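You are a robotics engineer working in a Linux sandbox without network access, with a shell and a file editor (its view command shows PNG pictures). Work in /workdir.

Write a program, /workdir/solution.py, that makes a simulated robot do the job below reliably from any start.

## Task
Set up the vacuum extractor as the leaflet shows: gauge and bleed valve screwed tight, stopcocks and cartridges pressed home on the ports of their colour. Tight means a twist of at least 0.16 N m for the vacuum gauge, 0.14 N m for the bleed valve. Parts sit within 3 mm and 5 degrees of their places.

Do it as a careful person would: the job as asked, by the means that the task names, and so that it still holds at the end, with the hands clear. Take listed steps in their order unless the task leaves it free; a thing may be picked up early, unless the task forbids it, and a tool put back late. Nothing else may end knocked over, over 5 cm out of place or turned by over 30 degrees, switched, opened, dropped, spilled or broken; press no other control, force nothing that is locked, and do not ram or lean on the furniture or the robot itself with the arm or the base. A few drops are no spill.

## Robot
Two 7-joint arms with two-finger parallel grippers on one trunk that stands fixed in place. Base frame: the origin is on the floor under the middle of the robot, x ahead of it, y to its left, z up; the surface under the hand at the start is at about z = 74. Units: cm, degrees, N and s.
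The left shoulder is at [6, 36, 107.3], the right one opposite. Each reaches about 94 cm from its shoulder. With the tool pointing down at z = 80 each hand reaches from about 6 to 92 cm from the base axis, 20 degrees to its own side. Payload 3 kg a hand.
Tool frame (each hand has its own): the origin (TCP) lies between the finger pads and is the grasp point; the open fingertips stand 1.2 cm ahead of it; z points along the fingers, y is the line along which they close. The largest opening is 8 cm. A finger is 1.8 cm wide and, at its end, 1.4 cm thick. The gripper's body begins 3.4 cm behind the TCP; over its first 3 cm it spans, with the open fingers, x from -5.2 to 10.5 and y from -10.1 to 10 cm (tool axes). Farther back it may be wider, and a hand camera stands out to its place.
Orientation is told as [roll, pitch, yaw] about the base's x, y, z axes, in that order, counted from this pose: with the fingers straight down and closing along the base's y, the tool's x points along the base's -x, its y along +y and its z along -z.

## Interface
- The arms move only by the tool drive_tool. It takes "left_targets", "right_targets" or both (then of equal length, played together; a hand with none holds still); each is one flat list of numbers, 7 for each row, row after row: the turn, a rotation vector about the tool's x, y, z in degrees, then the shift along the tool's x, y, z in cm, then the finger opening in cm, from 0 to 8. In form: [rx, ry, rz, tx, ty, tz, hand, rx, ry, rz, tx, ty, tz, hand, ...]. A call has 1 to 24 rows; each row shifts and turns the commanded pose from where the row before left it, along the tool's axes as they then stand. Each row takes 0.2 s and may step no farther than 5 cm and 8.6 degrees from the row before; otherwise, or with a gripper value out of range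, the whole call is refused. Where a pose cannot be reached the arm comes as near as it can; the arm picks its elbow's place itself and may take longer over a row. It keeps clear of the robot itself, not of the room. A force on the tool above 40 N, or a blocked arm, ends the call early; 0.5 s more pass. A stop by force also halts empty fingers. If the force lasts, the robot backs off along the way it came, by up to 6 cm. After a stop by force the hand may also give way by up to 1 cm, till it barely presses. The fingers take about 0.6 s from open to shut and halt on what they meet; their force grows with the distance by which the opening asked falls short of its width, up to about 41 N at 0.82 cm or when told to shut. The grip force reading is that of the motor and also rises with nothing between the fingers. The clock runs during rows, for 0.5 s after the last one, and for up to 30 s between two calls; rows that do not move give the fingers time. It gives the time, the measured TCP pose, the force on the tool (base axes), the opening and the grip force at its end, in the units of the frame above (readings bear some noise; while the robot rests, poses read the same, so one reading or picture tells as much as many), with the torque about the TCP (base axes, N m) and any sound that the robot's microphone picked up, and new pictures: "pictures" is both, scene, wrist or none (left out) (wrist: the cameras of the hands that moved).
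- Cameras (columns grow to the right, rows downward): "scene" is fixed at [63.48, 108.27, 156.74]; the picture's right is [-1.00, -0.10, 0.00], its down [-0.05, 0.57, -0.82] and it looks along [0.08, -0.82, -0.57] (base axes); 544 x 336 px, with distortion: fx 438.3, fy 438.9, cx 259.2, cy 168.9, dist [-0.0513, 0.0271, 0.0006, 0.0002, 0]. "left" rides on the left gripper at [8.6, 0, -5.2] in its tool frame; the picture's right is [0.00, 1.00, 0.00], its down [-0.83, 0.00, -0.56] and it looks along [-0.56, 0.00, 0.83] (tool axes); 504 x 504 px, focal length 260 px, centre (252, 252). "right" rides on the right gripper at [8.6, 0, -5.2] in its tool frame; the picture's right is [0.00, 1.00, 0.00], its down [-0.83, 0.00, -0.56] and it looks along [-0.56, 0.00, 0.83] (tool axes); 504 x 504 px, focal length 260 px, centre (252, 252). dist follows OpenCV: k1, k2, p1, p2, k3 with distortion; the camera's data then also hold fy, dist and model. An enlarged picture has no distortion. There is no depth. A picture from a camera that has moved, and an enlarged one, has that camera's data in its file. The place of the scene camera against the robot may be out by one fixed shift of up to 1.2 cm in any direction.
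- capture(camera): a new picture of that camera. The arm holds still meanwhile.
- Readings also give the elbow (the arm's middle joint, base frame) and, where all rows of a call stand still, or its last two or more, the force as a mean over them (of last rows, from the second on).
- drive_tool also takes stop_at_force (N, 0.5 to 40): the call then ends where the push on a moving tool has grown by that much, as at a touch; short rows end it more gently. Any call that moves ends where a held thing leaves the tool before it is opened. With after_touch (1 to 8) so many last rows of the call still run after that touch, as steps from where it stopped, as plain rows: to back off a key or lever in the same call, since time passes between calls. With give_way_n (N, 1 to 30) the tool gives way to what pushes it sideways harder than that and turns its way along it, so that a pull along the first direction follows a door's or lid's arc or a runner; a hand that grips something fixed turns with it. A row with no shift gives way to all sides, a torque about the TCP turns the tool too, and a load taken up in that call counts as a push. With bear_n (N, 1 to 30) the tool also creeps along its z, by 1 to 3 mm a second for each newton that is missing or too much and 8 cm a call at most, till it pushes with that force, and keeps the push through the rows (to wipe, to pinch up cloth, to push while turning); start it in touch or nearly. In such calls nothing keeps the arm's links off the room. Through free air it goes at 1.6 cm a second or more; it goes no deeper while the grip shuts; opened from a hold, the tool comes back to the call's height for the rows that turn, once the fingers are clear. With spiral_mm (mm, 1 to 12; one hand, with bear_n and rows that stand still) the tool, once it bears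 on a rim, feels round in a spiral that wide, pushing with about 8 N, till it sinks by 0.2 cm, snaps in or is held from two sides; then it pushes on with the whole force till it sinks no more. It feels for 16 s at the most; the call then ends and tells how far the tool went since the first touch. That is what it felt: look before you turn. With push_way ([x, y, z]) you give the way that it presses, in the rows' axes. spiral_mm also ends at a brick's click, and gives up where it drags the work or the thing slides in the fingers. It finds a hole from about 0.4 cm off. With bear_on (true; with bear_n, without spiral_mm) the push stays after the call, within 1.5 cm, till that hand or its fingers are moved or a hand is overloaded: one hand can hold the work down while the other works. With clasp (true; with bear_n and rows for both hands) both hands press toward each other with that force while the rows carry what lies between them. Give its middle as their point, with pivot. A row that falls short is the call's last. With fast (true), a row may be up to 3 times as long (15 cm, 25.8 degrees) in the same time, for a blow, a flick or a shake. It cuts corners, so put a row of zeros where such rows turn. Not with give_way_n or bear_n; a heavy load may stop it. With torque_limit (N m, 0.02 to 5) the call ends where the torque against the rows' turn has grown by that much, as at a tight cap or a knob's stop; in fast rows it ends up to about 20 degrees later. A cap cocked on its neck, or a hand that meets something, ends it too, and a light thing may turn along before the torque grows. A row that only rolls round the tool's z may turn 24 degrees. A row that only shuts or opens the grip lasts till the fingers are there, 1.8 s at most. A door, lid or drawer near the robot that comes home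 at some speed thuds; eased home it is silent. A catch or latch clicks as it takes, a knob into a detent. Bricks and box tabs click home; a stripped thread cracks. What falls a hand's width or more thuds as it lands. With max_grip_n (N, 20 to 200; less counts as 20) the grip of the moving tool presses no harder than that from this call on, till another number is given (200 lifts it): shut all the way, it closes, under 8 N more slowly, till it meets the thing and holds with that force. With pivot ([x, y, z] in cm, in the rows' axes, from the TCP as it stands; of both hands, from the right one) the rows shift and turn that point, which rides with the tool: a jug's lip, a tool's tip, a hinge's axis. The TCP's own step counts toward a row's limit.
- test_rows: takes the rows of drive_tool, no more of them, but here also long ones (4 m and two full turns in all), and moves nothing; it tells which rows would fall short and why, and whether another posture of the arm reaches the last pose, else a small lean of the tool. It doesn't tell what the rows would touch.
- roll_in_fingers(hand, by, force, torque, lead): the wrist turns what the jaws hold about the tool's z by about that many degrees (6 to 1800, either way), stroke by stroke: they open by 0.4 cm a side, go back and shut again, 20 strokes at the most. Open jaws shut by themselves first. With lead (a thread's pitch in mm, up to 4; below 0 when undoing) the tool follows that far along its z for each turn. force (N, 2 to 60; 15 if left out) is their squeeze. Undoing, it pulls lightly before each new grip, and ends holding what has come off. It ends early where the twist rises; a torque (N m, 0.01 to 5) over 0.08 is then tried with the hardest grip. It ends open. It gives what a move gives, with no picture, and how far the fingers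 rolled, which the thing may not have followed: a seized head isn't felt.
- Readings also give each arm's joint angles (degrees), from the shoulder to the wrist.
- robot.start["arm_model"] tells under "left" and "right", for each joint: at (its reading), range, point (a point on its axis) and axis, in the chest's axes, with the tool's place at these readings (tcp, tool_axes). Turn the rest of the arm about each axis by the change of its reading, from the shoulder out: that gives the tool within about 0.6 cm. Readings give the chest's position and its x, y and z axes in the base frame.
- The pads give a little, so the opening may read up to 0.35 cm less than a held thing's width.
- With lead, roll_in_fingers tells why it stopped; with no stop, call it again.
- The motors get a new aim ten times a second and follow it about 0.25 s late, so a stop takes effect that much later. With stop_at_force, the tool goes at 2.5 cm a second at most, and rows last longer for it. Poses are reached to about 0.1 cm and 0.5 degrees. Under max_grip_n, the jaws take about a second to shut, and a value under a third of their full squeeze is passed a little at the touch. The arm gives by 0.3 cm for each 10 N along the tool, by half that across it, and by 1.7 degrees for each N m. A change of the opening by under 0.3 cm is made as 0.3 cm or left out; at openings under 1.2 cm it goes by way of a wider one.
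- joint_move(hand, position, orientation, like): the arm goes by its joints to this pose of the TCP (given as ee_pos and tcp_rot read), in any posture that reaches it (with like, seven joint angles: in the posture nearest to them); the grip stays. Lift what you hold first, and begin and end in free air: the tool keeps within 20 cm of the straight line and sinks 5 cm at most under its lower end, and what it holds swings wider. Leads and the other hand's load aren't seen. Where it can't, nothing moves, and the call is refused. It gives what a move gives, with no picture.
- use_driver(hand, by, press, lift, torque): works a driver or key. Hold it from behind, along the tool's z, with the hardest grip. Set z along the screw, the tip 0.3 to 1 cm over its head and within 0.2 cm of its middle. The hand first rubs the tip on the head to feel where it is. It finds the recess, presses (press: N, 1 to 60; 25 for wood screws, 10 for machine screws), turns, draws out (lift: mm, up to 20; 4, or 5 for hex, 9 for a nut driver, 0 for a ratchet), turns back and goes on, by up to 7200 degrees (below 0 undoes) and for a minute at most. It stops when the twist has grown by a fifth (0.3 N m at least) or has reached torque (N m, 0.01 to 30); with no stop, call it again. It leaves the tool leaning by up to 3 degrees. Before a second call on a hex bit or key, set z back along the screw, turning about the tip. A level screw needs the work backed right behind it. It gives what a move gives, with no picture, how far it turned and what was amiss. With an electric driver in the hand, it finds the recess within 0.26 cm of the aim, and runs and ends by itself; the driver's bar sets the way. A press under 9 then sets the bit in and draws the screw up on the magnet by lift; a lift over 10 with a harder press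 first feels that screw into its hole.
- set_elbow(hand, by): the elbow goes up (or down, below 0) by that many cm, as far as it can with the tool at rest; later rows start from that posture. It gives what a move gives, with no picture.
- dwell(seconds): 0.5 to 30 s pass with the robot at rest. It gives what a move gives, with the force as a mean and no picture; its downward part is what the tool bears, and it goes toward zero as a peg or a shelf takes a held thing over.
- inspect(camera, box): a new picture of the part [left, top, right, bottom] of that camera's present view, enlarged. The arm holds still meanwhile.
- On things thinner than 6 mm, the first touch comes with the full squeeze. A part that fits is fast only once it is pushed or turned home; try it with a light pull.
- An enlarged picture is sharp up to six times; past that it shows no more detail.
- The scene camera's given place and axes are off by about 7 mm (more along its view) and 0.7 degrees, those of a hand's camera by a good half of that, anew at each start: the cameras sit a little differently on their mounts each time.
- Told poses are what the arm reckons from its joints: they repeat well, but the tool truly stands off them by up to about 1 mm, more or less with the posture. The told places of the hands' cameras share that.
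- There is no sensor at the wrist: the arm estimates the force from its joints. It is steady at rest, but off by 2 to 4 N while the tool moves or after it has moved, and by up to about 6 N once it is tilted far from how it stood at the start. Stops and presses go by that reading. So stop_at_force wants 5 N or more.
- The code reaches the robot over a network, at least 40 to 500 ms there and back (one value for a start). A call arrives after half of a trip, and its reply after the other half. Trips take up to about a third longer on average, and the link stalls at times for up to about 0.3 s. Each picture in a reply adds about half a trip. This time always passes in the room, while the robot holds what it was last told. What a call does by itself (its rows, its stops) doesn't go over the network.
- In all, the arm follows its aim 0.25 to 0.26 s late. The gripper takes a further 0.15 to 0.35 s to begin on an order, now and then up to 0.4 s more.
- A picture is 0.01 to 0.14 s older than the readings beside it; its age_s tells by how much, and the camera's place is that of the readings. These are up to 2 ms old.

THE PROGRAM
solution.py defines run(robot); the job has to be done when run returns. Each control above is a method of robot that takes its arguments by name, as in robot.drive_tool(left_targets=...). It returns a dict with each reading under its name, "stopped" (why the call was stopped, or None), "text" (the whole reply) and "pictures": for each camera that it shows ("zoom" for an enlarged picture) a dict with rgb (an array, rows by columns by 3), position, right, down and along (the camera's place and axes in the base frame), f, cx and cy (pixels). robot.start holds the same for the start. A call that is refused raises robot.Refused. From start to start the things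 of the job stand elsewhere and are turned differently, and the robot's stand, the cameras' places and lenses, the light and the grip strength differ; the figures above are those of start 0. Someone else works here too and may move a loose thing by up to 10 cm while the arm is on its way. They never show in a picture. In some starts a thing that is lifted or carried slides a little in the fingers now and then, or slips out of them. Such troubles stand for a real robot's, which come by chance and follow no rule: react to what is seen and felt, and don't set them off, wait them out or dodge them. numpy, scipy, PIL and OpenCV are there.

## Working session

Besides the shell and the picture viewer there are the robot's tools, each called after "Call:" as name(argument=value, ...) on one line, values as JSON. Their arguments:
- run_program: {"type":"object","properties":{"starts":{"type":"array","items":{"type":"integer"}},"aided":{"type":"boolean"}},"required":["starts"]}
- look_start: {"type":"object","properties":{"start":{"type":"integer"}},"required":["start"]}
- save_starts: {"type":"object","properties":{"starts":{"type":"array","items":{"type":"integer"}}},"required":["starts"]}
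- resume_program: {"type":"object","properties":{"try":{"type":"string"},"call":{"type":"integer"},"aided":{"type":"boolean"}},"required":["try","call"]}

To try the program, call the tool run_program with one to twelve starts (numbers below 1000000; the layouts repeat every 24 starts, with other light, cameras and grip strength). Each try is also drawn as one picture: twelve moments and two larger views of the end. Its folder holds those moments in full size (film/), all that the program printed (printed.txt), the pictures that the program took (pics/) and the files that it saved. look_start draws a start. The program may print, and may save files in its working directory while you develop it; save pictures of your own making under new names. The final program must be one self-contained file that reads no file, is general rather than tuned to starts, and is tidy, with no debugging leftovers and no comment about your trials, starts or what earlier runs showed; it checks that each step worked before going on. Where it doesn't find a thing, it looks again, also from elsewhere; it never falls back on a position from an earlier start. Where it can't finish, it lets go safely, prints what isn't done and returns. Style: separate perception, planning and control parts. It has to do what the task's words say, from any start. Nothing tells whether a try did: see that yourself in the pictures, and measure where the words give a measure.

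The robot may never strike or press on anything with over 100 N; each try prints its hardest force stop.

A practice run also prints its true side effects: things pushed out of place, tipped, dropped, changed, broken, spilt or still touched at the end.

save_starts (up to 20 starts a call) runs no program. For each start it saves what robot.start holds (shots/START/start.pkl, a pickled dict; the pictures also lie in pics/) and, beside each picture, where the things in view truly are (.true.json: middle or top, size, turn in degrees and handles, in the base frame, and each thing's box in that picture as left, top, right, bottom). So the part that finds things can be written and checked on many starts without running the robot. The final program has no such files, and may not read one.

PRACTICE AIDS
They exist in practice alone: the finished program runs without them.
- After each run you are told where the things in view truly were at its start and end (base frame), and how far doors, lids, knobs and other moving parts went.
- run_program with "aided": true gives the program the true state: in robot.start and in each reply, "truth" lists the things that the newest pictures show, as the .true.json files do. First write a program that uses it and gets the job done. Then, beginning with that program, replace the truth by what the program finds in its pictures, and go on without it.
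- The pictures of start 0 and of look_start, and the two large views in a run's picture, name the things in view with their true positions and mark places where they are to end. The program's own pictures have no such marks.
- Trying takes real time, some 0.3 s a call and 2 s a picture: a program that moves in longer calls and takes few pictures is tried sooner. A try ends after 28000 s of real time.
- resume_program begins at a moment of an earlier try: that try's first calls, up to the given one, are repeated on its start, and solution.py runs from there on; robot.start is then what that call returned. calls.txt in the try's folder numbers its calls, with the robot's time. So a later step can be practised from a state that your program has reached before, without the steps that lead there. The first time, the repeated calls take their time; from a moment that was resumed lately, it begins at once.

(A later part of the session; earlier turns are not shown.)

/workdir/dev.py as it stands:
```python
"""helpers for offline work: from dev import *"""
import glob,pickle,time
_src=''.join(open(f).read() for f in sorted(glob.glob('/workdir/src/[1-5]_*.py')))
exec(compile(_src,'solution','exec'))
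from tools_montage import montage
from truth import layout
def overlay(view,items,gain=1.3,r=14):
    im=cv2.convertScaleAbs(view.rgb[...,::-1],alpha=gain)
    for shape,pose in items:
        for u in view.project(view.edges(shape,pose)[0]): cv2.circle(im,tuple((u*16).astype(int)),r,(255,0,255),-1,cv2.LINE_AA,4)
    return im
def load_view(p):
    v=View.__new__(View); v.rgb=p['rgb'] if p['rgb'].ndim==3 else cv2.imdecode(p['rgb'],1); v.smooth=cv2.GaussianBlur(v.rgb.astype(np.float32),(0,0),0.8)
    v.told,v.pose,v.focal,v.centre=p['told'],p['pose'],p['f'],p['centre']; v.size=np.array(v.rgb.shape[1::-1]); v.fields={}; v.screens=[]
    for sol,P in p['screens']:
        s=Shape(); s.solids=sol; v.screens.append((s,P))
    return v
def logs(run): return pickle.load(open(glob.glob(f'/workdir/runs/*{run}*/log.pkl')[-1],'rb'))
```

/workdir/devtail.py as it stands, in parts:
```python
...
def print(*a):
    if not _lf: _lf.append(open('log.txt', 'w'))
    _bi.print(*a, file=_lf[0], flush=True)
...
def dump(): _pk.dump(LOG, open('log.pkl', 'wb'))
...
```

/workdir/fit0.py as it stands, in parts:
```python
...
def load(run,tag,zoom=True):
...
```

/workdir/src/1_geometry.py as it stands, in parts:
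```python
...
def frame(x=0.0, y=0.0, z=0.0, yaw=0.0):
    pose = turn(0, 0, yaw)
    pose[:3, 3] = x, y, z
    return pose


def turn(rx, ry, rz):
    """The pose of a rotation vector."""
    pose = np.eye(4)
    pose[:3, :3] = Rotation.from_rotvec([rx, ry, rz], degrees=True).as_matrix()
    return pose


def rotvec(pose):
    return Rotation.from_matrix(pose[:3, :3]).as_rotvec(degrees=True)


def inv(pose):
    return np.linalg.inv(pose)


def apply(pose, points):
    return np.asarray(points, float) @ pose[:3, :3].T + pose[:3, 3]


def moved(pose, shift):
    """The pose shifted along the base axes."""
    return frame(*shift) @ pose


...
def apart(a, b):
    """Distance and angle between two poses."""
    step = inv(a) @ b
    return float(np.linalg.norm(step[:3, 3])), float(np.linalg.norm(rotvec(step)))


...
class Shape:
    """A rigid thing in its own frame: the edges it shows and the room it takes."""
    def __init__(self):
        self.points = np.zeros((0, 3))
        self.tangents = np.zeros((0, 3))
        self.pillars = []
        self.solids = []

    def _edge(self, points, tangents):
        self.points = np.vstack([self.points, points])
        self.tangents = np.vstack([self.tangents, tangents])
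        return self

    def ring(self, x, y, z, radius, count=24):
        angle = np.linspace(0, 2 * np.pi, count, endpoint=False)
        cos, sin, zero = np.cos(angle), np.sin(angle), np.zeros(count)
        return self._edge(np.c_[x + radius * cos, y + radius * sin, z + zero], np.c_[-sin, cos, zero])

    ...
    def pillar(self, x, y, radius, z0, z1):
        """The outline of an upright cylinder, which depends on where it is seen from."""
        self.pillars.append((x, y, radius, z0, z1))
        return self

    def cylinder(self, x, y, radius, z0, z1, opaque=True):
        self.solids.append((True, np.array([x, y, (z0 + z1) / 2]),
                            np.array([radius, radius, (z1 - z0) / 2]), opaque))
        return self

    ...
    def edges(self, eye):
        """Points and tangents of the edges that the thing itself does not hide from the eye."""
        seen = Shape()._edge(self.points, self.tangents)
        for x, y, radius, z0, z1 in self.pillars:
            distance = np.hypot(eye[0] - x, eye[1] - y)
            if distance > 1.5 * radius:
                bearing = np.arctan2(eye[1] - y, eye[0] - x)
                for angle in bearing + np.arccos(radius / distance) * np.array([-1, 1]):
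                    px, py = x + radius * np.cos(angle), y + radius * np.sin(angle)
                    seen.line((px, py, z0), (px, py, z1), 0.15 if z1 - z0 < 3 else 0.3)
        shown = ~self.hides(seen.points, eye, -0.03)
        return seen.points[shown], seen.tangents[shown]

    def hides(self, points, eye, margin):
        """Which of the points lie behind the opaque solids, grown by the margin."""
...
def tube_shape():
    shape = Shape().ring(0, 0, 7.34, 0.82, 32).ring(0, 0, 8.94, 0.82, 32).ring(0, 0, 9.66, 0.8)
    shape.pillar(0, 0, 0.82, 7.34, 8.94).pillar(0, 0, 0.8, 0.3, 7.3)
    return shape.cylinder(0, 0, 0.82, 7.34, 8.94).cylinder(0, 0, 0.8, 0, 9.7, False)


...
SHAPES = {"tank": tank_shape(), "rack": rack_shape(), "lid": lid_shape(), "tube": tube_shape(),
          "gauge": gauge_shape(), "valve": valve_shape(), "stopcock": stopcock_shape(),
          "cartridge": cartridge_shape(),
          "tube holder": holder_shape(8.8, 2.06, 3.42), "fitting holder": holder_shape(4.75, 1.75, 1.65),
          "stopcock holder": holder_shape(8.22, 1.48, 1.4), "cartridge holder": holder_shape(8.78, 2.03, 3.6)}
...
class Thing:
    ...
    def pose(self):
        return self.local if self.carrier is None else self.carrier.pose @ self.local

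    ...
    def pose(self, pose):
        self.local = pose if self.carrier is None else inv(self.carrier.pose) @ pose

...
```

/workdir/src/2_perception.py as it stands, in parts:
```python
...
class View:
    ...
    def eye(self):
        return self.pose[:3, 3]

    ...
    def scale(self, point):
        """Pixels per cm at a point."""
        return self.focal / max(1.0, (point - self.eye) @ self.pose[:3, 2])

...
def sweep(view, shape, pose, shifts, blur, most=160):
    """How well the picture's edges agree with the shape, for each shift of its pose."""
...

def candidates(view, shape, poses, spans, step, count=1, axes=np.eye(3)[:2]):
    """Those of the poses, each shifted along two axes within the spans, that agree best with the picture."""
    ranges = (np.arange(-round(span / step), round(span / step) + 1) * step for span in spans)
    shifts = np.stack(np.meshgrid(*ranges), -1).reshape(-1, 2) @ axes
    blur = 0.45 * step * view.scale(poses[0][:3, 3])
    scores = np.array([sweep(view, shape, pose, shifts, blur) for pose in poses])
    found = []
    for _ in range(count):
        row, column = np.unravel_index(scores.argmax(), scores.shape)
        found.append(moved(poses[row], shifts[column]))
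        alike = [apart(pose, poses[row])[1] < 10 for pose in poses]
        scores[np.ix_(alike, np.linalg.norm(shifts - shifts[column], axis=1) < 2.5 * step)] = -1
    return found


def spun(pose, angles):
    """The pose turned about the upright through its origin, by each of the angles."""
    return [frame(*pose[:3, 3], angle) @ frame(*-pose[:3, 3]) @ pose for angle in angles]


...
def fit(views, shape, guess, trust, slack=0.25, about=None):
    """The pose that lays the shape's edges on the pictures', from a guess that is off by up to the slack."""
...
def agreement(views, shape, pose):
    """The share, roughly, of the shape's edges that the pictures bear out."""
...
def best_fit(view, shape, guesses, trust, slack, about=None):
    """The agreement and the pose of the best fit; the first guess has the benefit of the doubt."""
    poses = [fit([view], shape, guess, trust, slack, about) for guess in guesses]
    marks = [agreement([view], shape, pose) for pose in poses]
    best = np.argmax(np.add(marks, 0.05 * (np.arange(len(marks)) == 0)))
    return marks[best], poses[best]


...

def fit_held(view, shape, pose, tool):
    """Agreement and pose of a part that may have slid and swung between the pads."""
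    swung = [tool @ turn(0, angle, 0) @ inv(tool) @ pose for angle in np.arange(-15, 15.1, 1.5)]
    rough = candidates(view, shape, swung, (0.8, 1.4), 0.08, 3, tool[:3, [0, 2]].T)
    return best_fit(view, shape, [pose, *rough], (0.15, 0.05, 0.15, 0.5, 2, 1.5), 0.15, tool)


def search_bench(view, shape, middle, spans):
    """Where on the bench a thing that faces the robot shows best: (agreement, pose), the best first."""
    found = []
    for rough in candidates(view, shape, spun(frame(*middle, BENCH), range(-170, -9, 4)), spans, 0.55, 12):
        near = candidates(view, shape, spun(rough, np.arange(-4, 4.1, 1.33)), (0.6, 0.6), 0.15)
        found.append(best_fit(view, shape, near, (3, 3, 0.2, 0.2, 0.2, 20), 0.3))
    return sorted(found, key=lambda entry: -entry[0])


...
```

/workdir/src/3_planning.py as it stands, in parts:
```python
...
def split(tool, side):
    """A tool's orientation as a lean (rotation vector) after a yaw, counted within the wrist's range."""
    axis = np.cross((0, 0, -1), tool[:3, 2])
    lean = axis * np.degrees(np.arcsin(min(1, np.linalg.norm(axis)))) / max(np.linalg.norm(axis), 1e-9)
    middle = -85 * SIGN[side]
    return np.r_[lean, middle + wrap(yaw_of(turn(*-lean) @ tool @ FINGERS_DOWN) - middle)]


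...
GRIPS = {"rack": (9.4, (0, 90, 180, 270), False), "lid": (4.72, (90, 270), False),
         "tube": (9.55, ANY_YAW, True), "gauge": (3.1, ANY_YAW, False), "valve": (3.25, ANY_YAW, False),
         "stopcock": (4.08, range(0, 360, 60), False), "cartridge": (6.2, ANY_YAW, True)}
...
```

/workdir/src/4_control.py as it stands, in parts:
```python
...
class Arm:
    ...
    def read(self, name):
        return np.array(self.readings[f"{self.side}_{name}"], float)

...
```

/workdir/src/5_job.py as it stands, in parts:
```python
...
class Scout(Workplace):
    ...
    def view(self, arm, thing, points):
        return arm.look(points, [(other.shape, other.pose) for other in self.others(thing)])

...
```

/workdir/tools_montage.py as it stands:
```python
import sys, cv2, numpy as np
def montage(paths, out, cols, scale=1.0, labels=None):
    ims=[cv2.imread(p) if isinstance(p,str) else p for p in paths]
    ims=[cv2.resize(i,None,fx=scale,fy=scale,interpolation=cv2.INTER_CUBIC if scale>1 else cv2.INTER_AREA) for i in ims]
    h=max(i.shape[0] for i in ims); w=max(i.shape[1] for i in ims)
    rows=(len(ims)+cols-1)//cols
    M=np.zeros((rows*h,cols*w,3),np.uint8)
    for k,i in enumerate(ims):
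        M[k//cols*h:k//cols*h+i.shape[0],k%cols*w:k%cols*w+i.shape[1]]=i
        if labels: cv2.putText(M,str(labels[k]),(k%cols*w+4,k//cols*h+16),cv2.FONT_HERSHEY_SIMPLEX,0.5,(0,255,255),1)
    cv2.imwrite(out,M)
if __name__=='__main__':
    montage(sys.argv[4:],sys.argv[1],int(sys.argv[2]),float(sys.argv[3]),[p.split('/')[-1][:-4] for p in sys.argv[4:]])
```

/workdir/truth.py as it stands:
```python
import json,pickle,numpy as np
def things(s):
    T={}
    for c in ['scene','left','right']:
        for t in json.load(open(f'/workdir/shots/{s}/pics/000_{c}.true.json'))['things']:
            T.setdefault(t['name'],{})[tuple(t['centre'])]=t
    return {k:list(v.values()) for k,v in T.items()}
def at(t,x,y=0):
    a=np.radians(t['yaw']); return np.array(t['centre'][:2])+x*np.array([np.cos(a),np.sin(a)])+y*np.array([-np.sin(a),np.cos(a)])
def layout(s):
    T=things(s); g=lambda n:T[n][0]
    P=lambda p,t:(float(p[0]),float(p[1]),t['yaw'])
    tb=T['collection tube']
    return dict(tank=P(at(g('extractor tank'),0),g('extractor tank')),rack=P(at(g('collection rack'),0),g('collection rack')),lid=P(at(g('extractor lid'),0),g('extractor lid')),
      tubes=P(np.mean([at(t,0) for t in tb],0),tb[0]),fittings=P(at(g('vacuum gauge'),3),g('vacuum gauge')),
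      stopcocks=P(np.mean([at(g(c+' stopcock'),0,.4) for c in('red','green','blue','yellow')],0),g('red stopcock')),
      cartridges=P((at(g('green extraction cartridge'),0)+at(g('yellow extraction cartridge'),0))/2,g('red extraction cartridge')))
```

View /workdir/tmp/m.png

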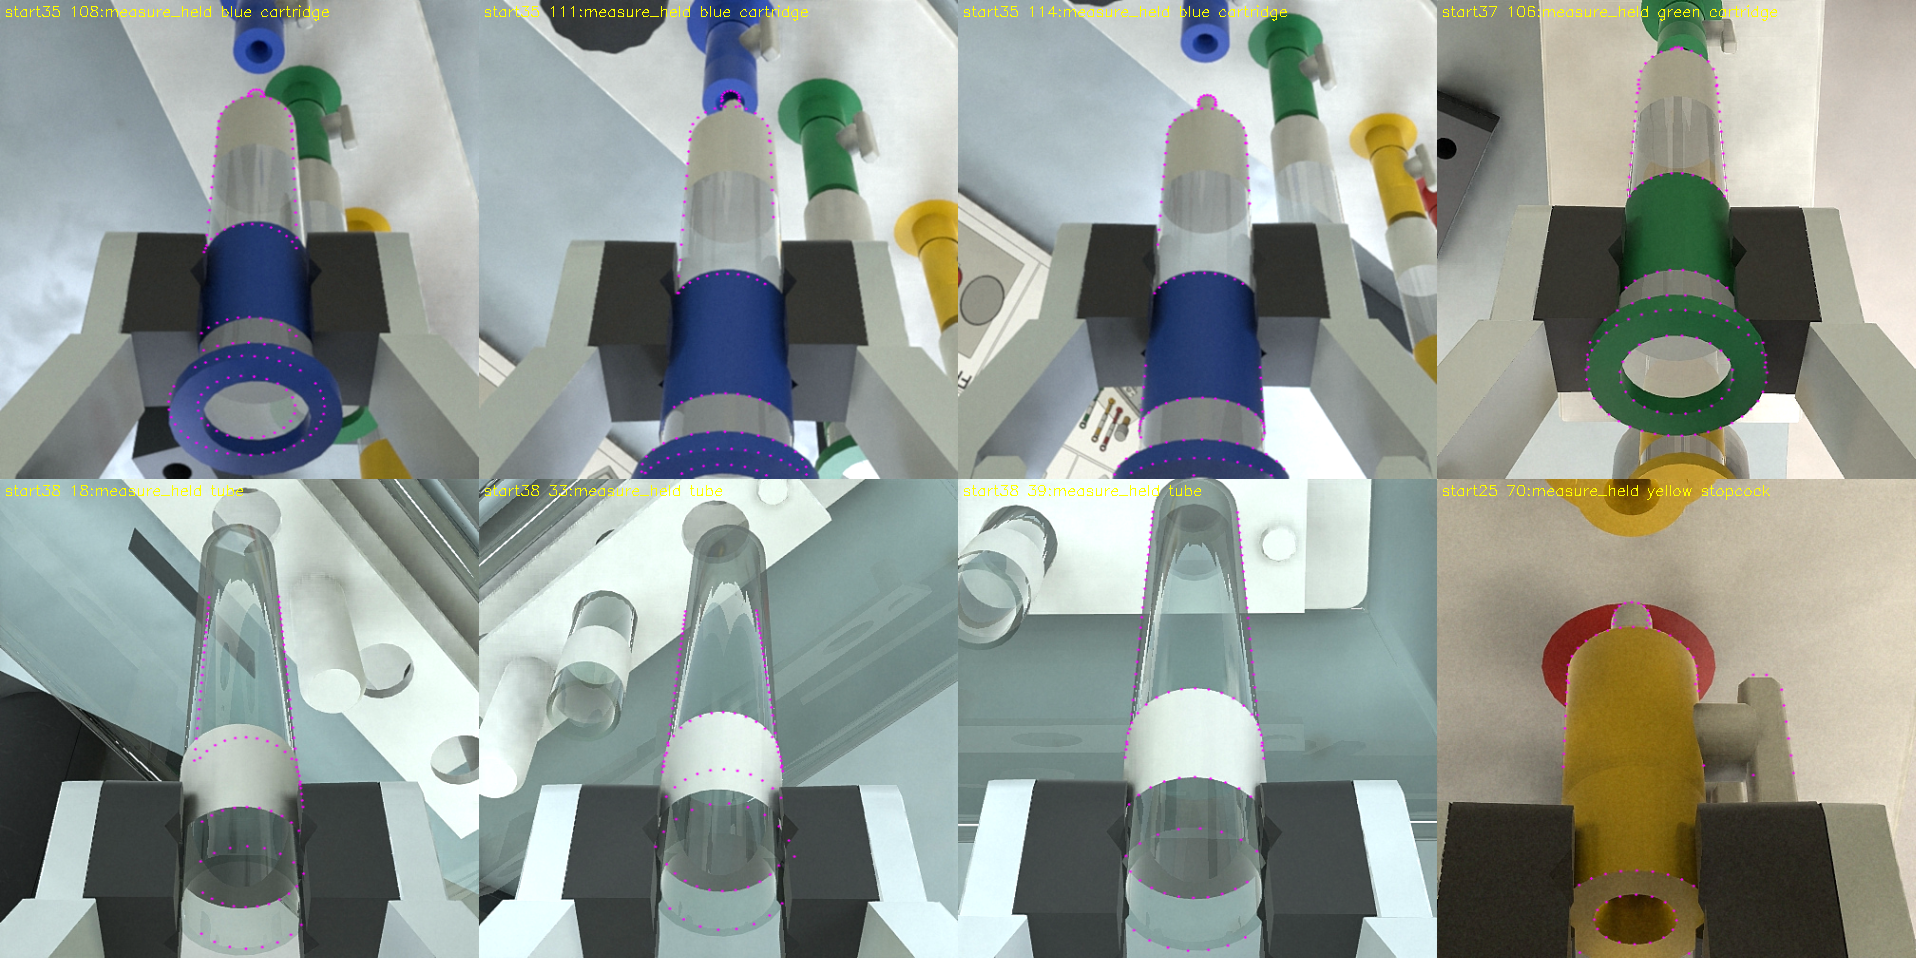

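```bash
cd /workdir && cat > t_held.py <<'E'
from dev import *
rows=pickle.load(open('tmp/held.pkl','rb'))
R={(p['run'],p['i']):p for p in rows}
for key in [('31',18),('31',24),('38',18),('35',108)]:
    p=R[key]; v=load_view(p); kind=p['tag'].split()[-1]; sh=SHAPES[kind]; tool=p['tool']; pose=p['before']
    print(key,'prior in tool',(inv(tool)@pose@frame(0,0,GRIPS[kind][0]))[:3,3].round(2),'scales',v.scale(pose[:3,3]),v.scale(tool[:3,3]))
    swung=[tool@turn(0,a,0)@inv(tool)@pose for a in np.arange(-15,15.1,1.5)]
    t=time.time()
    for c in candidates(v,sh,swung,(0.8,1.4),0.08,8,tool[:3,[0,2]].T):
        f=fit([v],sh,c,(0.15,0.05,0.15,0.5,2,1.5),0.15,tool)
        g=lambda q:(np.round((inv(tool)@q@inv(pose)@tool)[:3,3],2),np.round(rotvec(inv(tool)@q@inv(pose)@tool),1))
        print('  ',*g(c),'%.2f'%sweep(v,sh,c,np.zeros((1,3)),1.5)[0],'->',*g(f),'%.2f'%agreement([v],sh,f))
    print(time.time()-t)
E
python t_held.py
```

```text
('31', 18) prior in tool [-0.   -0.01 -0.14] scales 46.34723146268575 90.15911771710418
   [-0.08  0.    0.32] [ -0.  -13.5   0. ] 0.37 -> [-0.04 -0.    0.3 ] [  0.  -13.4   0.1] 0.46
   [0.16 0.   0.16] [  0. -15.   0.] 0.36 -> [ 0.16 -0.01  0.15] [  0.  -14.4   0. ] 0.45
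   [ 0.32  0.   -0.  ] [  0. -15.   0.] 0.36 -> [ 0.35 -0.03  0.  ] [ -0.  -15.1  -0.1] 0.45
   [-0.24  0.    0.48] [ -0.  -13.5   0. ] 0.33 -> [-0.2   0.    0.43] [  0.  -12.7   0.1] 0.47
   [-0.48  0.    0.64] [ -0. -12.   0.] 0.31 -> [-0.44  0.01  0.61] [  0.1 -11.4   0.1] 0.35
   [ 0.48  0.   -0.16] [  0. -15.   0.] 0.34 -> [ 0.57 -0.05 -0.18] [ -0.1 -15.5  -0.4] 0.53
   [-0.  0. -0.] [ 0.  -7.5 -0. ] 0.33 -> [ 0.1  -0.04 -0.08] [-0.2 -6.4 -0.4] 0.49
   [-0.48  0.    0.16] [ 0. -3. -0.] 0.33 -> [-0.45 -0.    0.16] [-0.1 -2.6 -0.1] 0.44
0.8025176525115967
('31', 24) prior in tool [-0.02 -0.01  0.01] scales 47.18575392750874 92.76014127350122
   [0.08 0.   0.24] [  0.  -13.5  -0. ] 0.36 -> [ 0.09 -0.01  0.23] [ -0.1 -13.7  -0.2] 0.44
   [ 0.56  0.   -0.16] [  0. -15.  -0.] 0.37 -> [ 0.63 -0.05 -0.19] [ -0.2 -15.8  -0.7] 0.55
   [0.32 0.   0.  ] [  0. -15.  -0.] 0.35 -> [ 0.35 -0.03  0.03] [ -0.1 -14.8  -0.5] 0.48
   [-0.08  0.    0.4 ] [  0.  -13.5  -0. ] 0.34 -> [-0.08 -0.    0.35] [ -0.1 -13.1  -0.2] 0.44
   [-0.32  0.    0.08] [ 0.  -1.5 -0. ] 0.36 -> [-0.16 -0.03 -0.05] [ 0.1 -0.1  0.4] 0.76
   [-0.32  0.    0.56] [  0. -12.  -0.] 0.32 -> [-0.29  0.02  0.52] [ -0.  -12.2  -0. ] 0.46
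   [-0.32  0.    1.44] [  0. -15.  -0.] 0.34 -> [-0.34 -0.02  1.49] [ -0.1 -15.5  -0.4] 0.44
   [-0.08 -0.   -0.  ] [ 0.  -4.5 -0. ] 0.34 -> [-0.04 -0.03 -0.03] [-0.2 -4.4 -0.3] 0.54
0.8083963394165039
('38', 18) prior in tool [ 0.02 -0.03 -0.08] scales 47.637912496875366 91.0050618683941
   [-0.72  0.    0.64] [-0. -6. -0.] 0.34 -> [-0.68 -0.02  0.59] [-0.1 -4.3 -0. ] 0.45
   [-0.56  0.    0.48] [-0. -6. -0.] 0.34 -> [-0.54 -0.03  0.46] [-0.1 -4.7  0. ] 0.44
   [-0.64 -0.    1.04] [ -0.  -10.5   0. ] 0.32 -> [-0.63 -0.01  1.03] [  0.3 -10.4   0.8] 0.41
   [-0.4   0.    0.88] [ 0. -9.  0.] 0.28 -> [-0.41 -0.05  0.9 ] [-0.3 -8.  -0.6] 0.44
   [-0.8  0.   1.2] [ 0. -9.  0.] 0.33 -> [-0.77 -0.01  1.17] [ 0.2 -8.5  0.6] 0.37
   [-0.24  0.    0.72] [ -0.  -10.5   0. ] 0.26 -> [-0.2  -0.06  0.72] [-0.3 -9.4 -0.7] 0.44
   [-0.32  0.    0.4 ] [-0.  -7.5  0. ] 0.28 -> [-0.33 -0.05  0.38] [-0.1 -5.6 -0.2] 0.44
   [-0.8   0.   -0.64] [-0.  -1.5  0. ] 0.42 -> [-0.79 -0.02 -0.66] [ 0.  -0.6  0.2] 0.54
0.8039841651916504
('35', 108) prior in tool [ 0.07 -0.08 -0.07] scales 49.29803806006437 76.46615767517333
   [-0.32  0.    0.32] [  0.  -10.5   0. ] 0.18 -> [-0.31  0.    0.31] [ -0.  -10.8  -0.1] 0.21
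   [-0.8   0.    0.72] [ 0.  -7.5  0. ] 0.21 -> [-0.81  0.02  0.74] [ 0.1 -7.3  0.1] 0.24
   [-0.8   0.    0.56] [0. 3. 0.] 0.17 -> [-0.8   0.06  0.57] [-0.2  3.  -0.7] 0.38
   [-0.8   0.    0.32] [ 0.  -7.5  0. ] 0.18 -> [-0.81  0.04  0.35] [ 0.3 -7.1  0.3] 0.29
   [-0.8  0.   0. ] [ 0. -6. -0.] 0.18 -> [-0.79  0.   -0.02] [-0. -6. -0.] 0.21
   [-0.08  0.    0.16] [  0. -12.   0.] 0.16 -> [-0.13  0.01  0.2 ] [ -0.  -12.2  -0. ] 0.18
   [-0.64  0.    0.56] [ 0. -9.  0.] 0.18 -> [-0.63  0.01  0.57] [-0.  -8.7 -0. ] 0.19
   [ 0.24  0.   -0.08] [  0.  -13.5   0. ] 0.16 -> [ 0.22  0.02 -0.09] [  0.1 -13.8   0.3] 0.19
0.9329969882965088
```

```bash
cd /workdir && python - <<'E'
s=open('src/2_perception.py').read()
old=s[s.index('def candidates('):s.index('def spun(')]
new='''def candidates(view, shape, poses, spans, steps, count=1, axes=np.eye(3)):
    """Those of the poses, each shifted along the axes within the spans, that agree best with the picture."""
    steps = np.broadcast_to(steps, len(spans))
    ranges = (np.arange(-limit, limit + 1) for limit in np.rint(spans / steps))
    grid = np.stack(np.meshgrid(*ranges), -1).reshape(-1, len(spans))
    shifts = grid * steps @ axes[:len(spans)]
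    blur = 0.45 * steps[0] * view.scale(apply(poses[0], shape.points.mean(0)))
    scores = np.array([sweep(view, shape, pose, shifts, blur) for pose in poses])
    found = []
    for _ in range(count):
        row, column = np.unravel_index(scores.argmax(), scores.shape)
        found.append(moved(poses[row], shifts[column]))
        alike = [apart(pose, poses[row])[1] < 10 for pose in poses]
        scores[np.ix_(alike, np.linalg.norm(grid - grid[column], axis=1) < 2.5)] = -1
    return found


'''
s=s.replace(old,new)
old=s[s.index('def fit_held('):s.index('def search_bench(')]
new='''def fit_held(view, shape, pose, tool):
    """Agreement and pose of a part that may have slid and swung between the pads."""
    swung = [tool @ turn(0, angle, 0) @ inv(tool) @ pose for angle in np.arange(-15, 15.1, 1.5)]
    axes = (tool @ turn(0, -55, 0))[:3, [0, 2, 1]].T
    rough = candidates(view, shape, swung, (1.4, 1.4, 0.1), (0.08, 0.2, 0.05), 8, axes)
    return best_fit(view, shape, [pose, *rough], (0.3, 0.05, 0.3, 0.5, 3, 1.5), 0.2, tool)


'''
s=s.replace(old,new)
open('src/2_perception.py','w').write(s)

s=open('src/1_geometry.py').read()
s=s.replace("""        self.pillars = []
        self.solids = []
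""","""        self.pillars = []
        self.bowls = []
        self.solids = []
""")
s=s.replace('''    def cylinder(self, x''','''    def bowl(self, x, y, z, radius):
        """The outline of a ball's lower half."""
        self.bowls.append((x, y, z, radius))
        return self

    def cylinder(self, x''')
s=s.replace('''        shown = ~self.hides(seen.points''','''        for *middle, radius in self.bowls:
            facing = Rotation.align_vectors([eye - middle], [(0, 0, 1)])[0]
            rim = Shape().ring(0, 0, radius ** 2 / np.linalg.norm(eye - middle), radius, 32)
            points, tangents = facing.apply(rim.points), facing.apply(rim.tangents)
            seen._edge(middle + points[points[:, 2] < 0], tangents[points[:, 2] < 0])
        shown = ~self.hides(seen.points''')
s=s.replace("shape.pillar(0, 0, 0.82, 7.34, 8.94).pillar(0, 0, 0.8, 0.3, 7.3)","shape.pillar(0, 0, 0.82, 7.34, 8.94).pillar(0, 0, 0.8, 0.8, 7.3).bowl(0, 0, 0.8, 0.8)")
open('src/1_geometry.py','w').write(s)
E
cat > t_held.py <<'E'
from dev import *
import sys
rows=pickle.load(open('tmp/held.pkl','rb'))
R={(p['run'],p['i']):p for p in rows}
ims=[];tags=[]
for key in [('31',18),('31',24),('38',18),('35',108),('31',36),('35',111),('25',64),('25',32)]:
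    p=R[key]; v=load_view(p); kind=p['tag'].split()[-1]; sh=SHAPES[kind]; tool=p['tool']; pose=p['before']
    g=lambda q:(np.round((inv(tool)@q@inv(pose)@tool)[:3,3],2),np.round(rotvec(inv(tool)@q@inv(pose)@tool),1))
    t=time.time(); m,f=fit_held(v,sh,pose,tool)
    print(key,'%.2f'%m,*g(f),time.time()-t); ims.append(overlay(v,[(sh,f)])); tags.append(str(key))
montage(ims,'tmp/m.png',4,0.95,tags)
E
python t_held.py
```

```text
('31', 18) 0.69 [-0.04 -0.06 -0.15] [0.2 0.9 0.3] 0.8325645923614502
('31', 24) 0.67 [-0.19 -0.04 -0.06] [0.2 1.3 0.2] 0.9802525043487549
('38', 18) 0.73 [ 0.03 -0.09  0.05] [0.3 0.  0.5] 0.7175748348236084
('35', 108) 0.76 [ 0.03  0.17 -0.04] [ 0.4 -0.1  0.8] 0.763822078704834
('31', 36) 0.73 [ 0.6   0.03 -0.41] [-0.1  2.8 -0.1] 0.7857019901275635
('35', 111) 0.73 [ 0.78  0.09 -1.27] [0.1 1.2 0.1] 1.0729362964630127
('25', 64) 0.35 [ 0.1   0.02 -0.08] [ 0.3 -0.6 -0.3] 0.9013328552246094
('25', 32) 0.68 [-0.07  0.14 -0.01] [0.6 1.5 0.7] 1.1368911266326904
```

View /workdir/tmp/m.png

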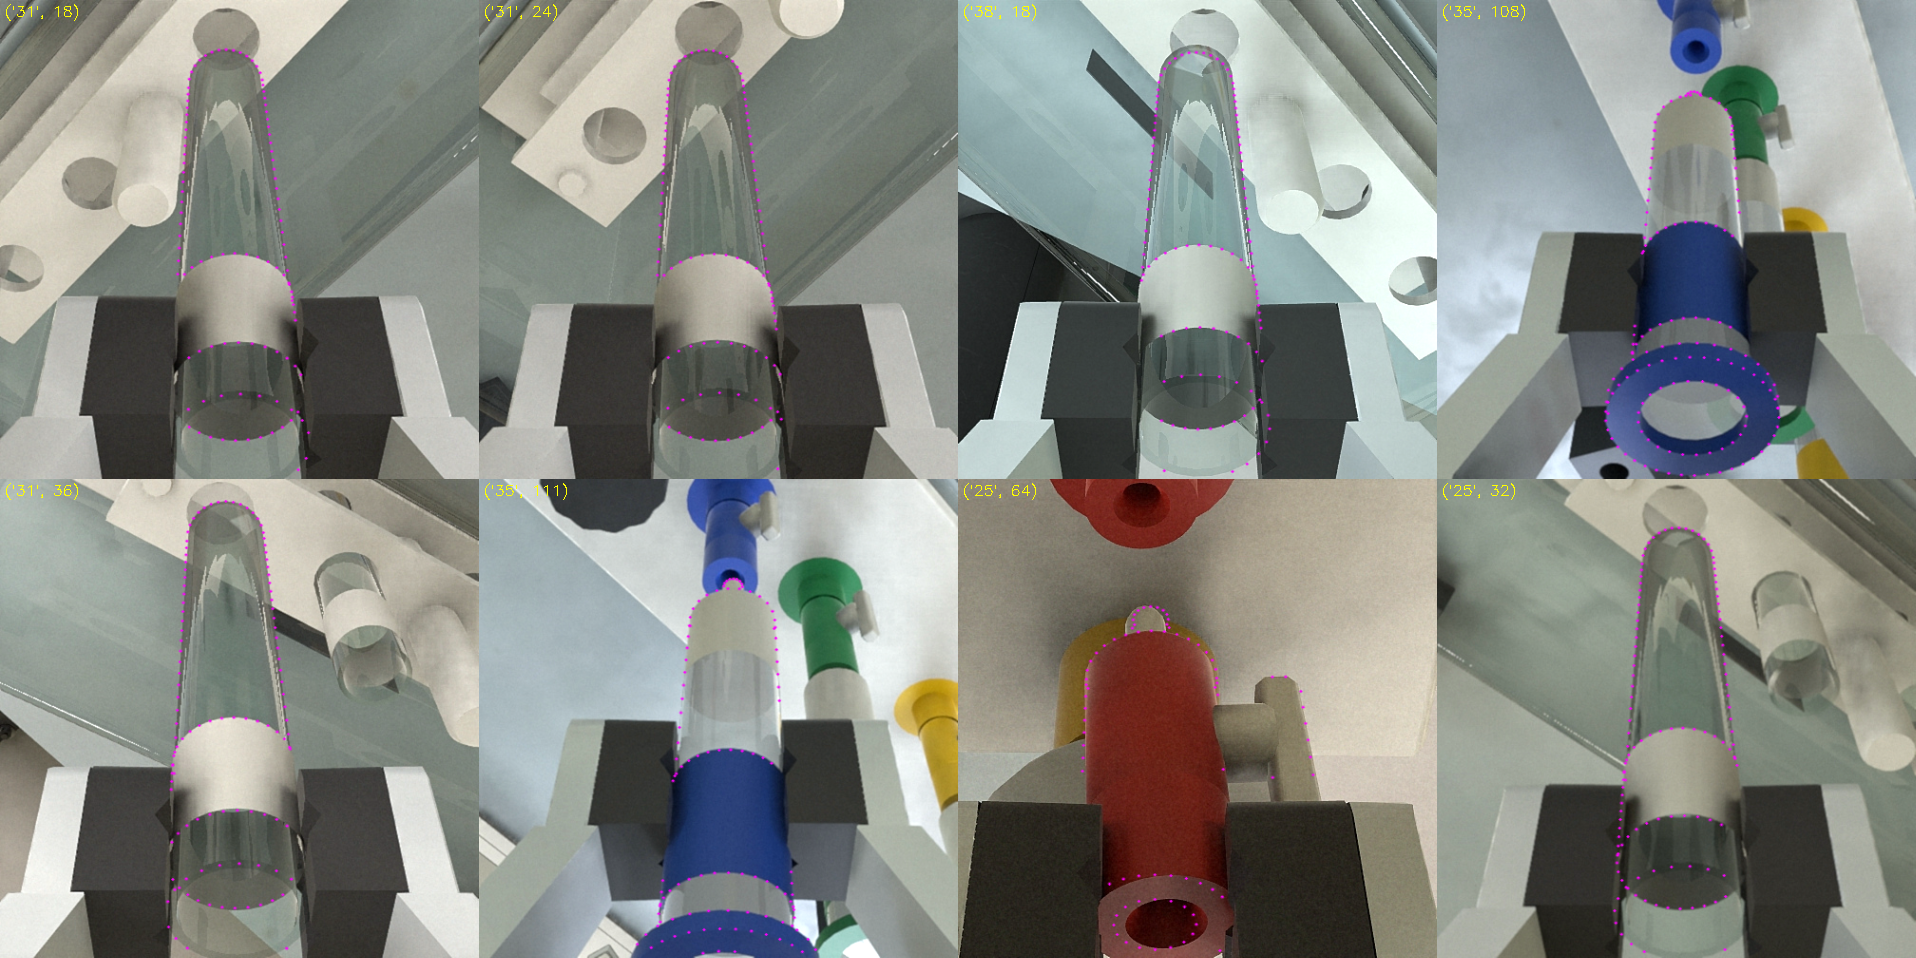

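```bash
cd /workdir && sed -i 's/(1.4, 1.4, 0.1), (0.08, 0.2, 0.05), 8, axes)/(1.4, 1.4, 0.2), (0.08, 0.2, 0.05), 8, axes)/; s/(0.3, 0.05, 0.3, 0.5, 3, 1.5), 0.2, tool)/(0.3, 0.08, 0.3, 0.5, 3, 1.5), 0.2, tool)/' src/2_perception.py && cat > t_held2.py <<'E'
from dev import *
import sys
from multiprocessing import Pool
rows=pickle.load(open('tmp/held.pkl','rb'))
kinds=sys.argv[1].split(',') if len(sys.argv)>1 else None
def one(p):
    v=load_view(p); kind=p['tag'].split()[-1]; sh=SHAPES[kind]; tool=p['tool']; pose=p['before']
    m,f=fit_held(v,sh,pose,tool)
    rng=np.random.default_rng(p['i'])
    d=tool@frame(rng.uniform(-.6,.6),0,rng.uniform(-.8,.8))@turn(0,rng.uniform(-10,10),0)@inv(tool)
    m2,f2=fit_held(v,sh,d@f,tool)
    ch=inv(tool)@f@inv(pose)@tool
    return dict(kind=kind,key=(p['run'],p['i']),m=m,m2=m2,f=f,foot=(inv(tool)@f)[:3,3]-(inv(tool)@pose)[:3,3],shift=ch[:3,3],rot=rotvec(ch),at=(inv(tool)@f@frame(0,0,GRIPS[kind][0]))[:3,3],err=np.linalg.norm((f2-f)[:2,3]),ang=apart(f,f2)[1])
if __name__=='__main__':
    cv2.setNumThreads(1)
    res=Pool(2).map(one,[p for p in rows if kinds is None or p['tag'].split()[-1] in kinds])
    pickle.dump(res,open('tmp/heldres.pkl','wb'))
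    np.set_printoptions(precision=2,suppress=True)
    for k in sorted({r['kind'] for r in res}):
        S=[r for r in res if r['kind']==k]; A=lambda n:np.array([r[n] for r in S])
        mad=lambda a:1.48*np.median(np.abs(a-np.median(a,0)),0)
        print(k,len(S),'mark min %.2f med %.2f'%(A('m').min(),np.median(A('m'))),'foot',np.median(A('foot'),0),mad(A('foot')),'rot',np.median(A('rot'),0),mad(A('rot')),'at',np.median(A('at'),0),A('at').std(0))
        print('   repeat err med %.3f p90 %.3f'%(np.median(A('err')),np.percentile(A('err'),90)),'bad',[(r['key'],round(r['m'],2),round(r['m2'],2),round(r['err'],2)) for r in S if r['err']>0.12 or r['m']<0.5])
E
time OMP_NUM_THREADS=1 OPENBLAS_NUM_THREADS=1 python t_held2.py
```

```text
cartridge 56 mark min 0.60 med 0.78 foot [ 0.    0.01 -0.02] [0.07 0.04 0.06] rot [ 0.02 -0.12 -0.01] [0.16 0.22 0.27] at [-0.01  0.01 -0.06] [0.07 0.03 0.21]
   repeat err med 0.005 p90 0.026 bad []
gauge 12 mark min 0.57 med 0.62 foot [ 0.01 -0.02 -0.01] [0.04 0.04 0.02] rot [ 0.07  0.1  -0.  ] [0.03 0.15 0.  ] at [-0.02 -0.   -0.04] [0.04 0.04 0.06]
   repeat err med 0.009 p90 0.074 bad [(('43', 47), 0.57, 0.57, np.float64(0.14))]
lid 17 mark min 0.68 med 0.77 foot [-0.03 -0.   -0.01] [0.02 0.03 0.02] rot [ 0.01 -0.39 -0.02] [0.06 0.2  0.05] at [-0.01  0.01 -0.03] [0.04 0.03 0.05]
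   repeat err med 0.005 p90 0.013 bad []
rack 16 mark min 0.73 med 0.81 foot [ 0.02 -0.    0.01] [0.02 0.06 0.03] rot [ 0.    0.13 -0.01] [0.07 0.14 0.14] at [-0.01  0.02  0.01] [0.03 0.06 0.18]
   repeat err med 0.008 p90 0.056 bad []
stopcock 46 mark min 0.36 med 0.77 foot [ 0.01  0.01 -0.01] [0.04 0.05 0.03] rot [0.06 0.02 0.1 ] [0.52 0.17 0.27] at [ 0.02  0.   -0.03] [0.07 0.03 0.09]
   repeat err med 0.008 p90 0.030 bad [(('25', 64), 0.36, 0.4, np.float64(0.06))]
tube 55 mark min 0.44 med 0.67 foot [ 0.15 -0.    0.02] [0.08 0.06 0.06] rot [-0.02  1.38  0.01] [0.27 0.43 0.15] at [-0.05 -0.   -0.04] [0.13 0.06 0.21]
   repeat err med 0.015 p90 0.121 bad [(('31', 49), 0.71, 0.64, np.float64(0.13)), (('36', 36), 0.72, 0.74, np.float64(0.13)), (('37', 43), 0.65, 0.66, np.float64(0.26)), (('38', 18), 0.71, 0.74, np.float64(0.15)), (('38', 33), 0.44, 0.5, np.float64(0.67)), (('43', 30), 0.64, 0.65, np.float64(0.13))]
valve 12 mark min 0.44 med 0.58 foot [ 0.02  0.   -0.01] [0.05 0.06 0.02] rot [-0.09  0.2  -0.  ] [0.13 0.19 0.02] at [-0.01 -0.01 -0.04] [0.05 0.05 0.05]
   repeat err med 0.008 p90 0.029 bad [(('32', 54), 0.44, 0.44, np.float64(0.01))]
real	3m39.584s
user	7m11.565s
sys	0m2.207s
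```

```bash
cd /workdir && sed -i 's/\.bowl(0, 0, 0.8, 0.8)/.bowl(0, 0, 0.55, 0.8)/' src/1_geometry.py && time OMP_NUM_THREADS=1 OPENBLAS_NUM_THREADS=1 python t_held2.py tube && cat > t_held.py <<'E'
from dev import *
import sys
rows=pickle.load(open('tmp/held.pkl','rb'))
R={(p['run'],p['i']):p for p in rows}
ims=[];tags=[]
for key in [('38',33),('37',43),('25',64),('32',54)]:
    p=R[key]; v=load_view(p); kind=p['tag'].split()[-1]; sh=SHAPES[kind]; tool=p['tool']; pose=p['before']
    g=lambda q:(np.round((inv(tool)@q@inv(pose)@tool)[:3,3],2),np.round(rotvec(inv(tool)@q@inv(pose)@tool),1))
    t=time.time(); m,f=fit_held(v,sh,pose,tool)
    print(key,'%.2f'%m,*g(f),time.time()-t); ims.append(overlay(v,[(sh,f)])); tags.append(str(key))
montage(ims,'tmp/m.png',4,0.95,tags)
E
python t_held.py
```

```text
tube 55 mark min 0.44 med 0.72 foot [ 0.06 -0.    0.  ] [0.05 0.06 0.05] rot [-0.03  0.38  0.01] [0.32 0.14 0.12] at [-0.01 -0.   -0.04] [0.11 0.06 0.29]
   repeat err med 0.005 p90 0.017 bad [(('38', 33), 0.44, 0.51, np.float64(0.52))]
('38', 33) 0.44 [-0.27  0.07  2.04] [ -0.5 -15.2  -1.6] 1.2981455326080322
('37', 43) 0.73 [-0.03 -0.06  0.04] [ 0.1  0.6 -0.1] 1.3106136322021484
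('25', 64) 0.36 [ 0.09  0.03 -0.07] [ 0.4 -0.6 -0.2] 1.1183316707611084
('32', 54) 0.44 [ 0.03  0.02 -0.02] [ 0.3  0.4 -0. ] 0.8699958324432373
real	0m59.749s
user	1m54.233s
sys	0m0.762s
```

View /workdir/tmp/m.png

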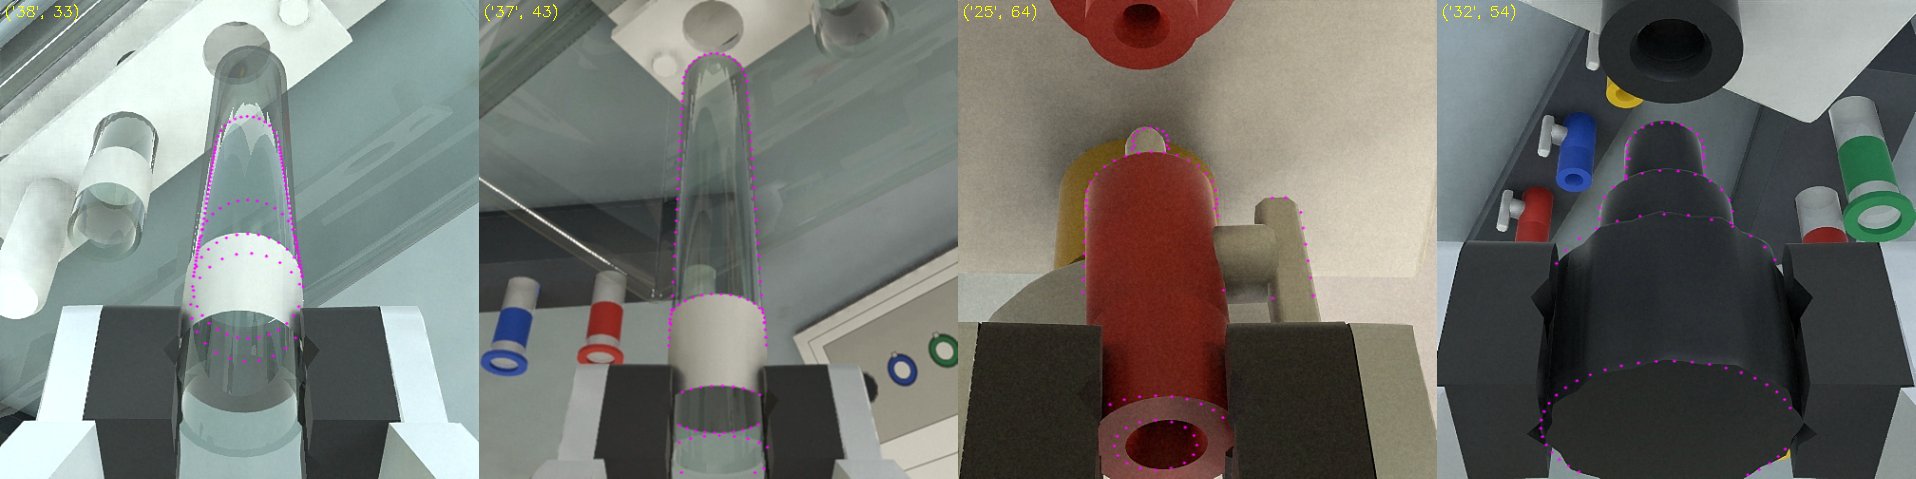

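```bash
cd /workdir && python - <<'E'
s=open('src/2_perception.py').read()
old=s[s.index('def fit_held('):s.index('def search_bench(')]
new='''def fit_held(view, shape, pose, tool):
    """Agreement and pose of a part that may have slid and swung between the pads."""
    axes = (tool @ turn(0, -55, 0))[:3, [0, 2, 1]].T
    rocked = [tool @ turn(angle, 0, 0) @ inv(tool) @ pose for angle in (0, -1, 1, -2, 2)]
    swung = [tool @ turn(0, angle, 0) @ inv(tool) @ pose for angle in np.arange(-15, 15.1, 1.5)]
    near = candidates(view, shape, rocked, (0.25, 0.2, 0.2), (0.05, 0.2, 0.04), 2, axes)
    far = candidates(view, shape, swung, (1.4, 1.4, 0.15), (0.08, 0.2, 0.05), 8, axes)
    return best_fit(view, shape, [*near, pose, *far], (0.3, 0.08, 0.3, 1, 3, 1.5), 0.15, tool)


'''
s=s.replace(old,new)
open('src/2_perception.py','w').write(s)
E
sed -i 's/\.bowl(0, 0, 0.55, 0.8)/.bowl(0, 0, 0.47, 0.8)/' src/1_geometry.py; python t_held.py;  time OMP_NUM_THREADS=1 OPENBLAS_NUM_THREADS=1 python t_held2.py
```

```text
('38', 33) 0.81 [ 0.32 -0.06  0.14] [-1.9 -0.2  0.1] 1.1857233047485352
('37', 43) 0.74 [-0.03 -0.06  0.05] [ 0.1  0.3 -0. ] 1.1865103244781494
('25', 64) 0.77 [ 0.02  0.14 -0.02] [ 2.8 -0.1 -0. ] 1.0179731845855713
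('32', 54) 0.56 [ 0.03  0.08 -0.02] [ 1.9  0.4 -0. ] 0.8503594398498535
cartridge 56 mark min 0.57 med 0.78 foot [ 0.    0.01 -0.02] [0.07 0.05 0.06] rot [ 0.02 -0.13  0.  ] [0.24 0.21 0.08] at [-0.01  0.01 -0.07] [0.07 0.03 0.22]
   repeat err med 0.004 p90 0.044 bad [(('41', 116), 0.6, 0.6, np.float64(0.12))]
gauge 12 mark min 0.58 med 0.63 foot [ 0.02 -0.02 -0.01] [0.05 0.04 0.02] rot [ 0.1   0.08 -0.  ] [0.1  0.18 0.  ] at [-0.01 -0.   -0.04] [0.05 0.04 0.06]
   repeat err med 0.027 p90 0.331 bad [(('25', 51), 0.64, 0.59, np.float64(0.36)), (('31', 65), 0.62, 0.49, np.float64(0.37))]
lid 17 mark min 0.68 med 0.77 foot [-0.03 -0.   -0.01] [0.02 0.03 0.02] rot [ 0.02 -0.38 -0.  ] [0.06 0.2  0.08] at [-0.01  0.01 -0.03] [0.04 0.04 0.05]
   repeat err med 0.006 p90 0.052 bad [(('42', 42), 0.74, 0.69, np.float64(0.16))]
rack 16 mark min 0.73 med 0.81 foot [ 0.02 -0.    0.01] [0.02 0.07 0.03] rot [0.03 0.13 0.01] [0.07 0.17 0.1 ] at [-0.01  0.02  0.01] [0.03 0.06 0.18]
   repeat err med 0.009 p90 0.056 bad []
stopcock 46 mark min 0.56 med 0.80 foot [ 0.02  0.01 -0.02] [0.04 0.06 0.03] rot [ 0.08 -0.01  0.06] [0.64 0.14 0.23] at [ 0.02  0.   -0.04] [0.06 0.04 0.09]
   repeat err med 0.005 p90 0.025 bad []
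tube 55 mark min 0.57 med 0.73 foot [ 0.02 -0.   -0.  ] [0.06 0.06 0.05] rot [-0.01  0.14 -0.  ] [0.41 0.15 0.03] at [-0.   -0.01 -0.04] [0.11 0.06 0.08]
   repeat err med 0.003 p90 0.009 bad []
valve 12 mark min 0.55 med 0.58 foot [ 0.03  0.   -0.01] [0.05 0.07 0.02] rot [-0.13  0.25 -0.  ] [0.35 0.18 0.  ] at [-0.01  0.   -0.03] [0.05 0.06 0.05]
   repeat err med 0.007 p90 0.026 bad []
real	4m43.935s
user	9m3.240s
sys	0m1.450s
```

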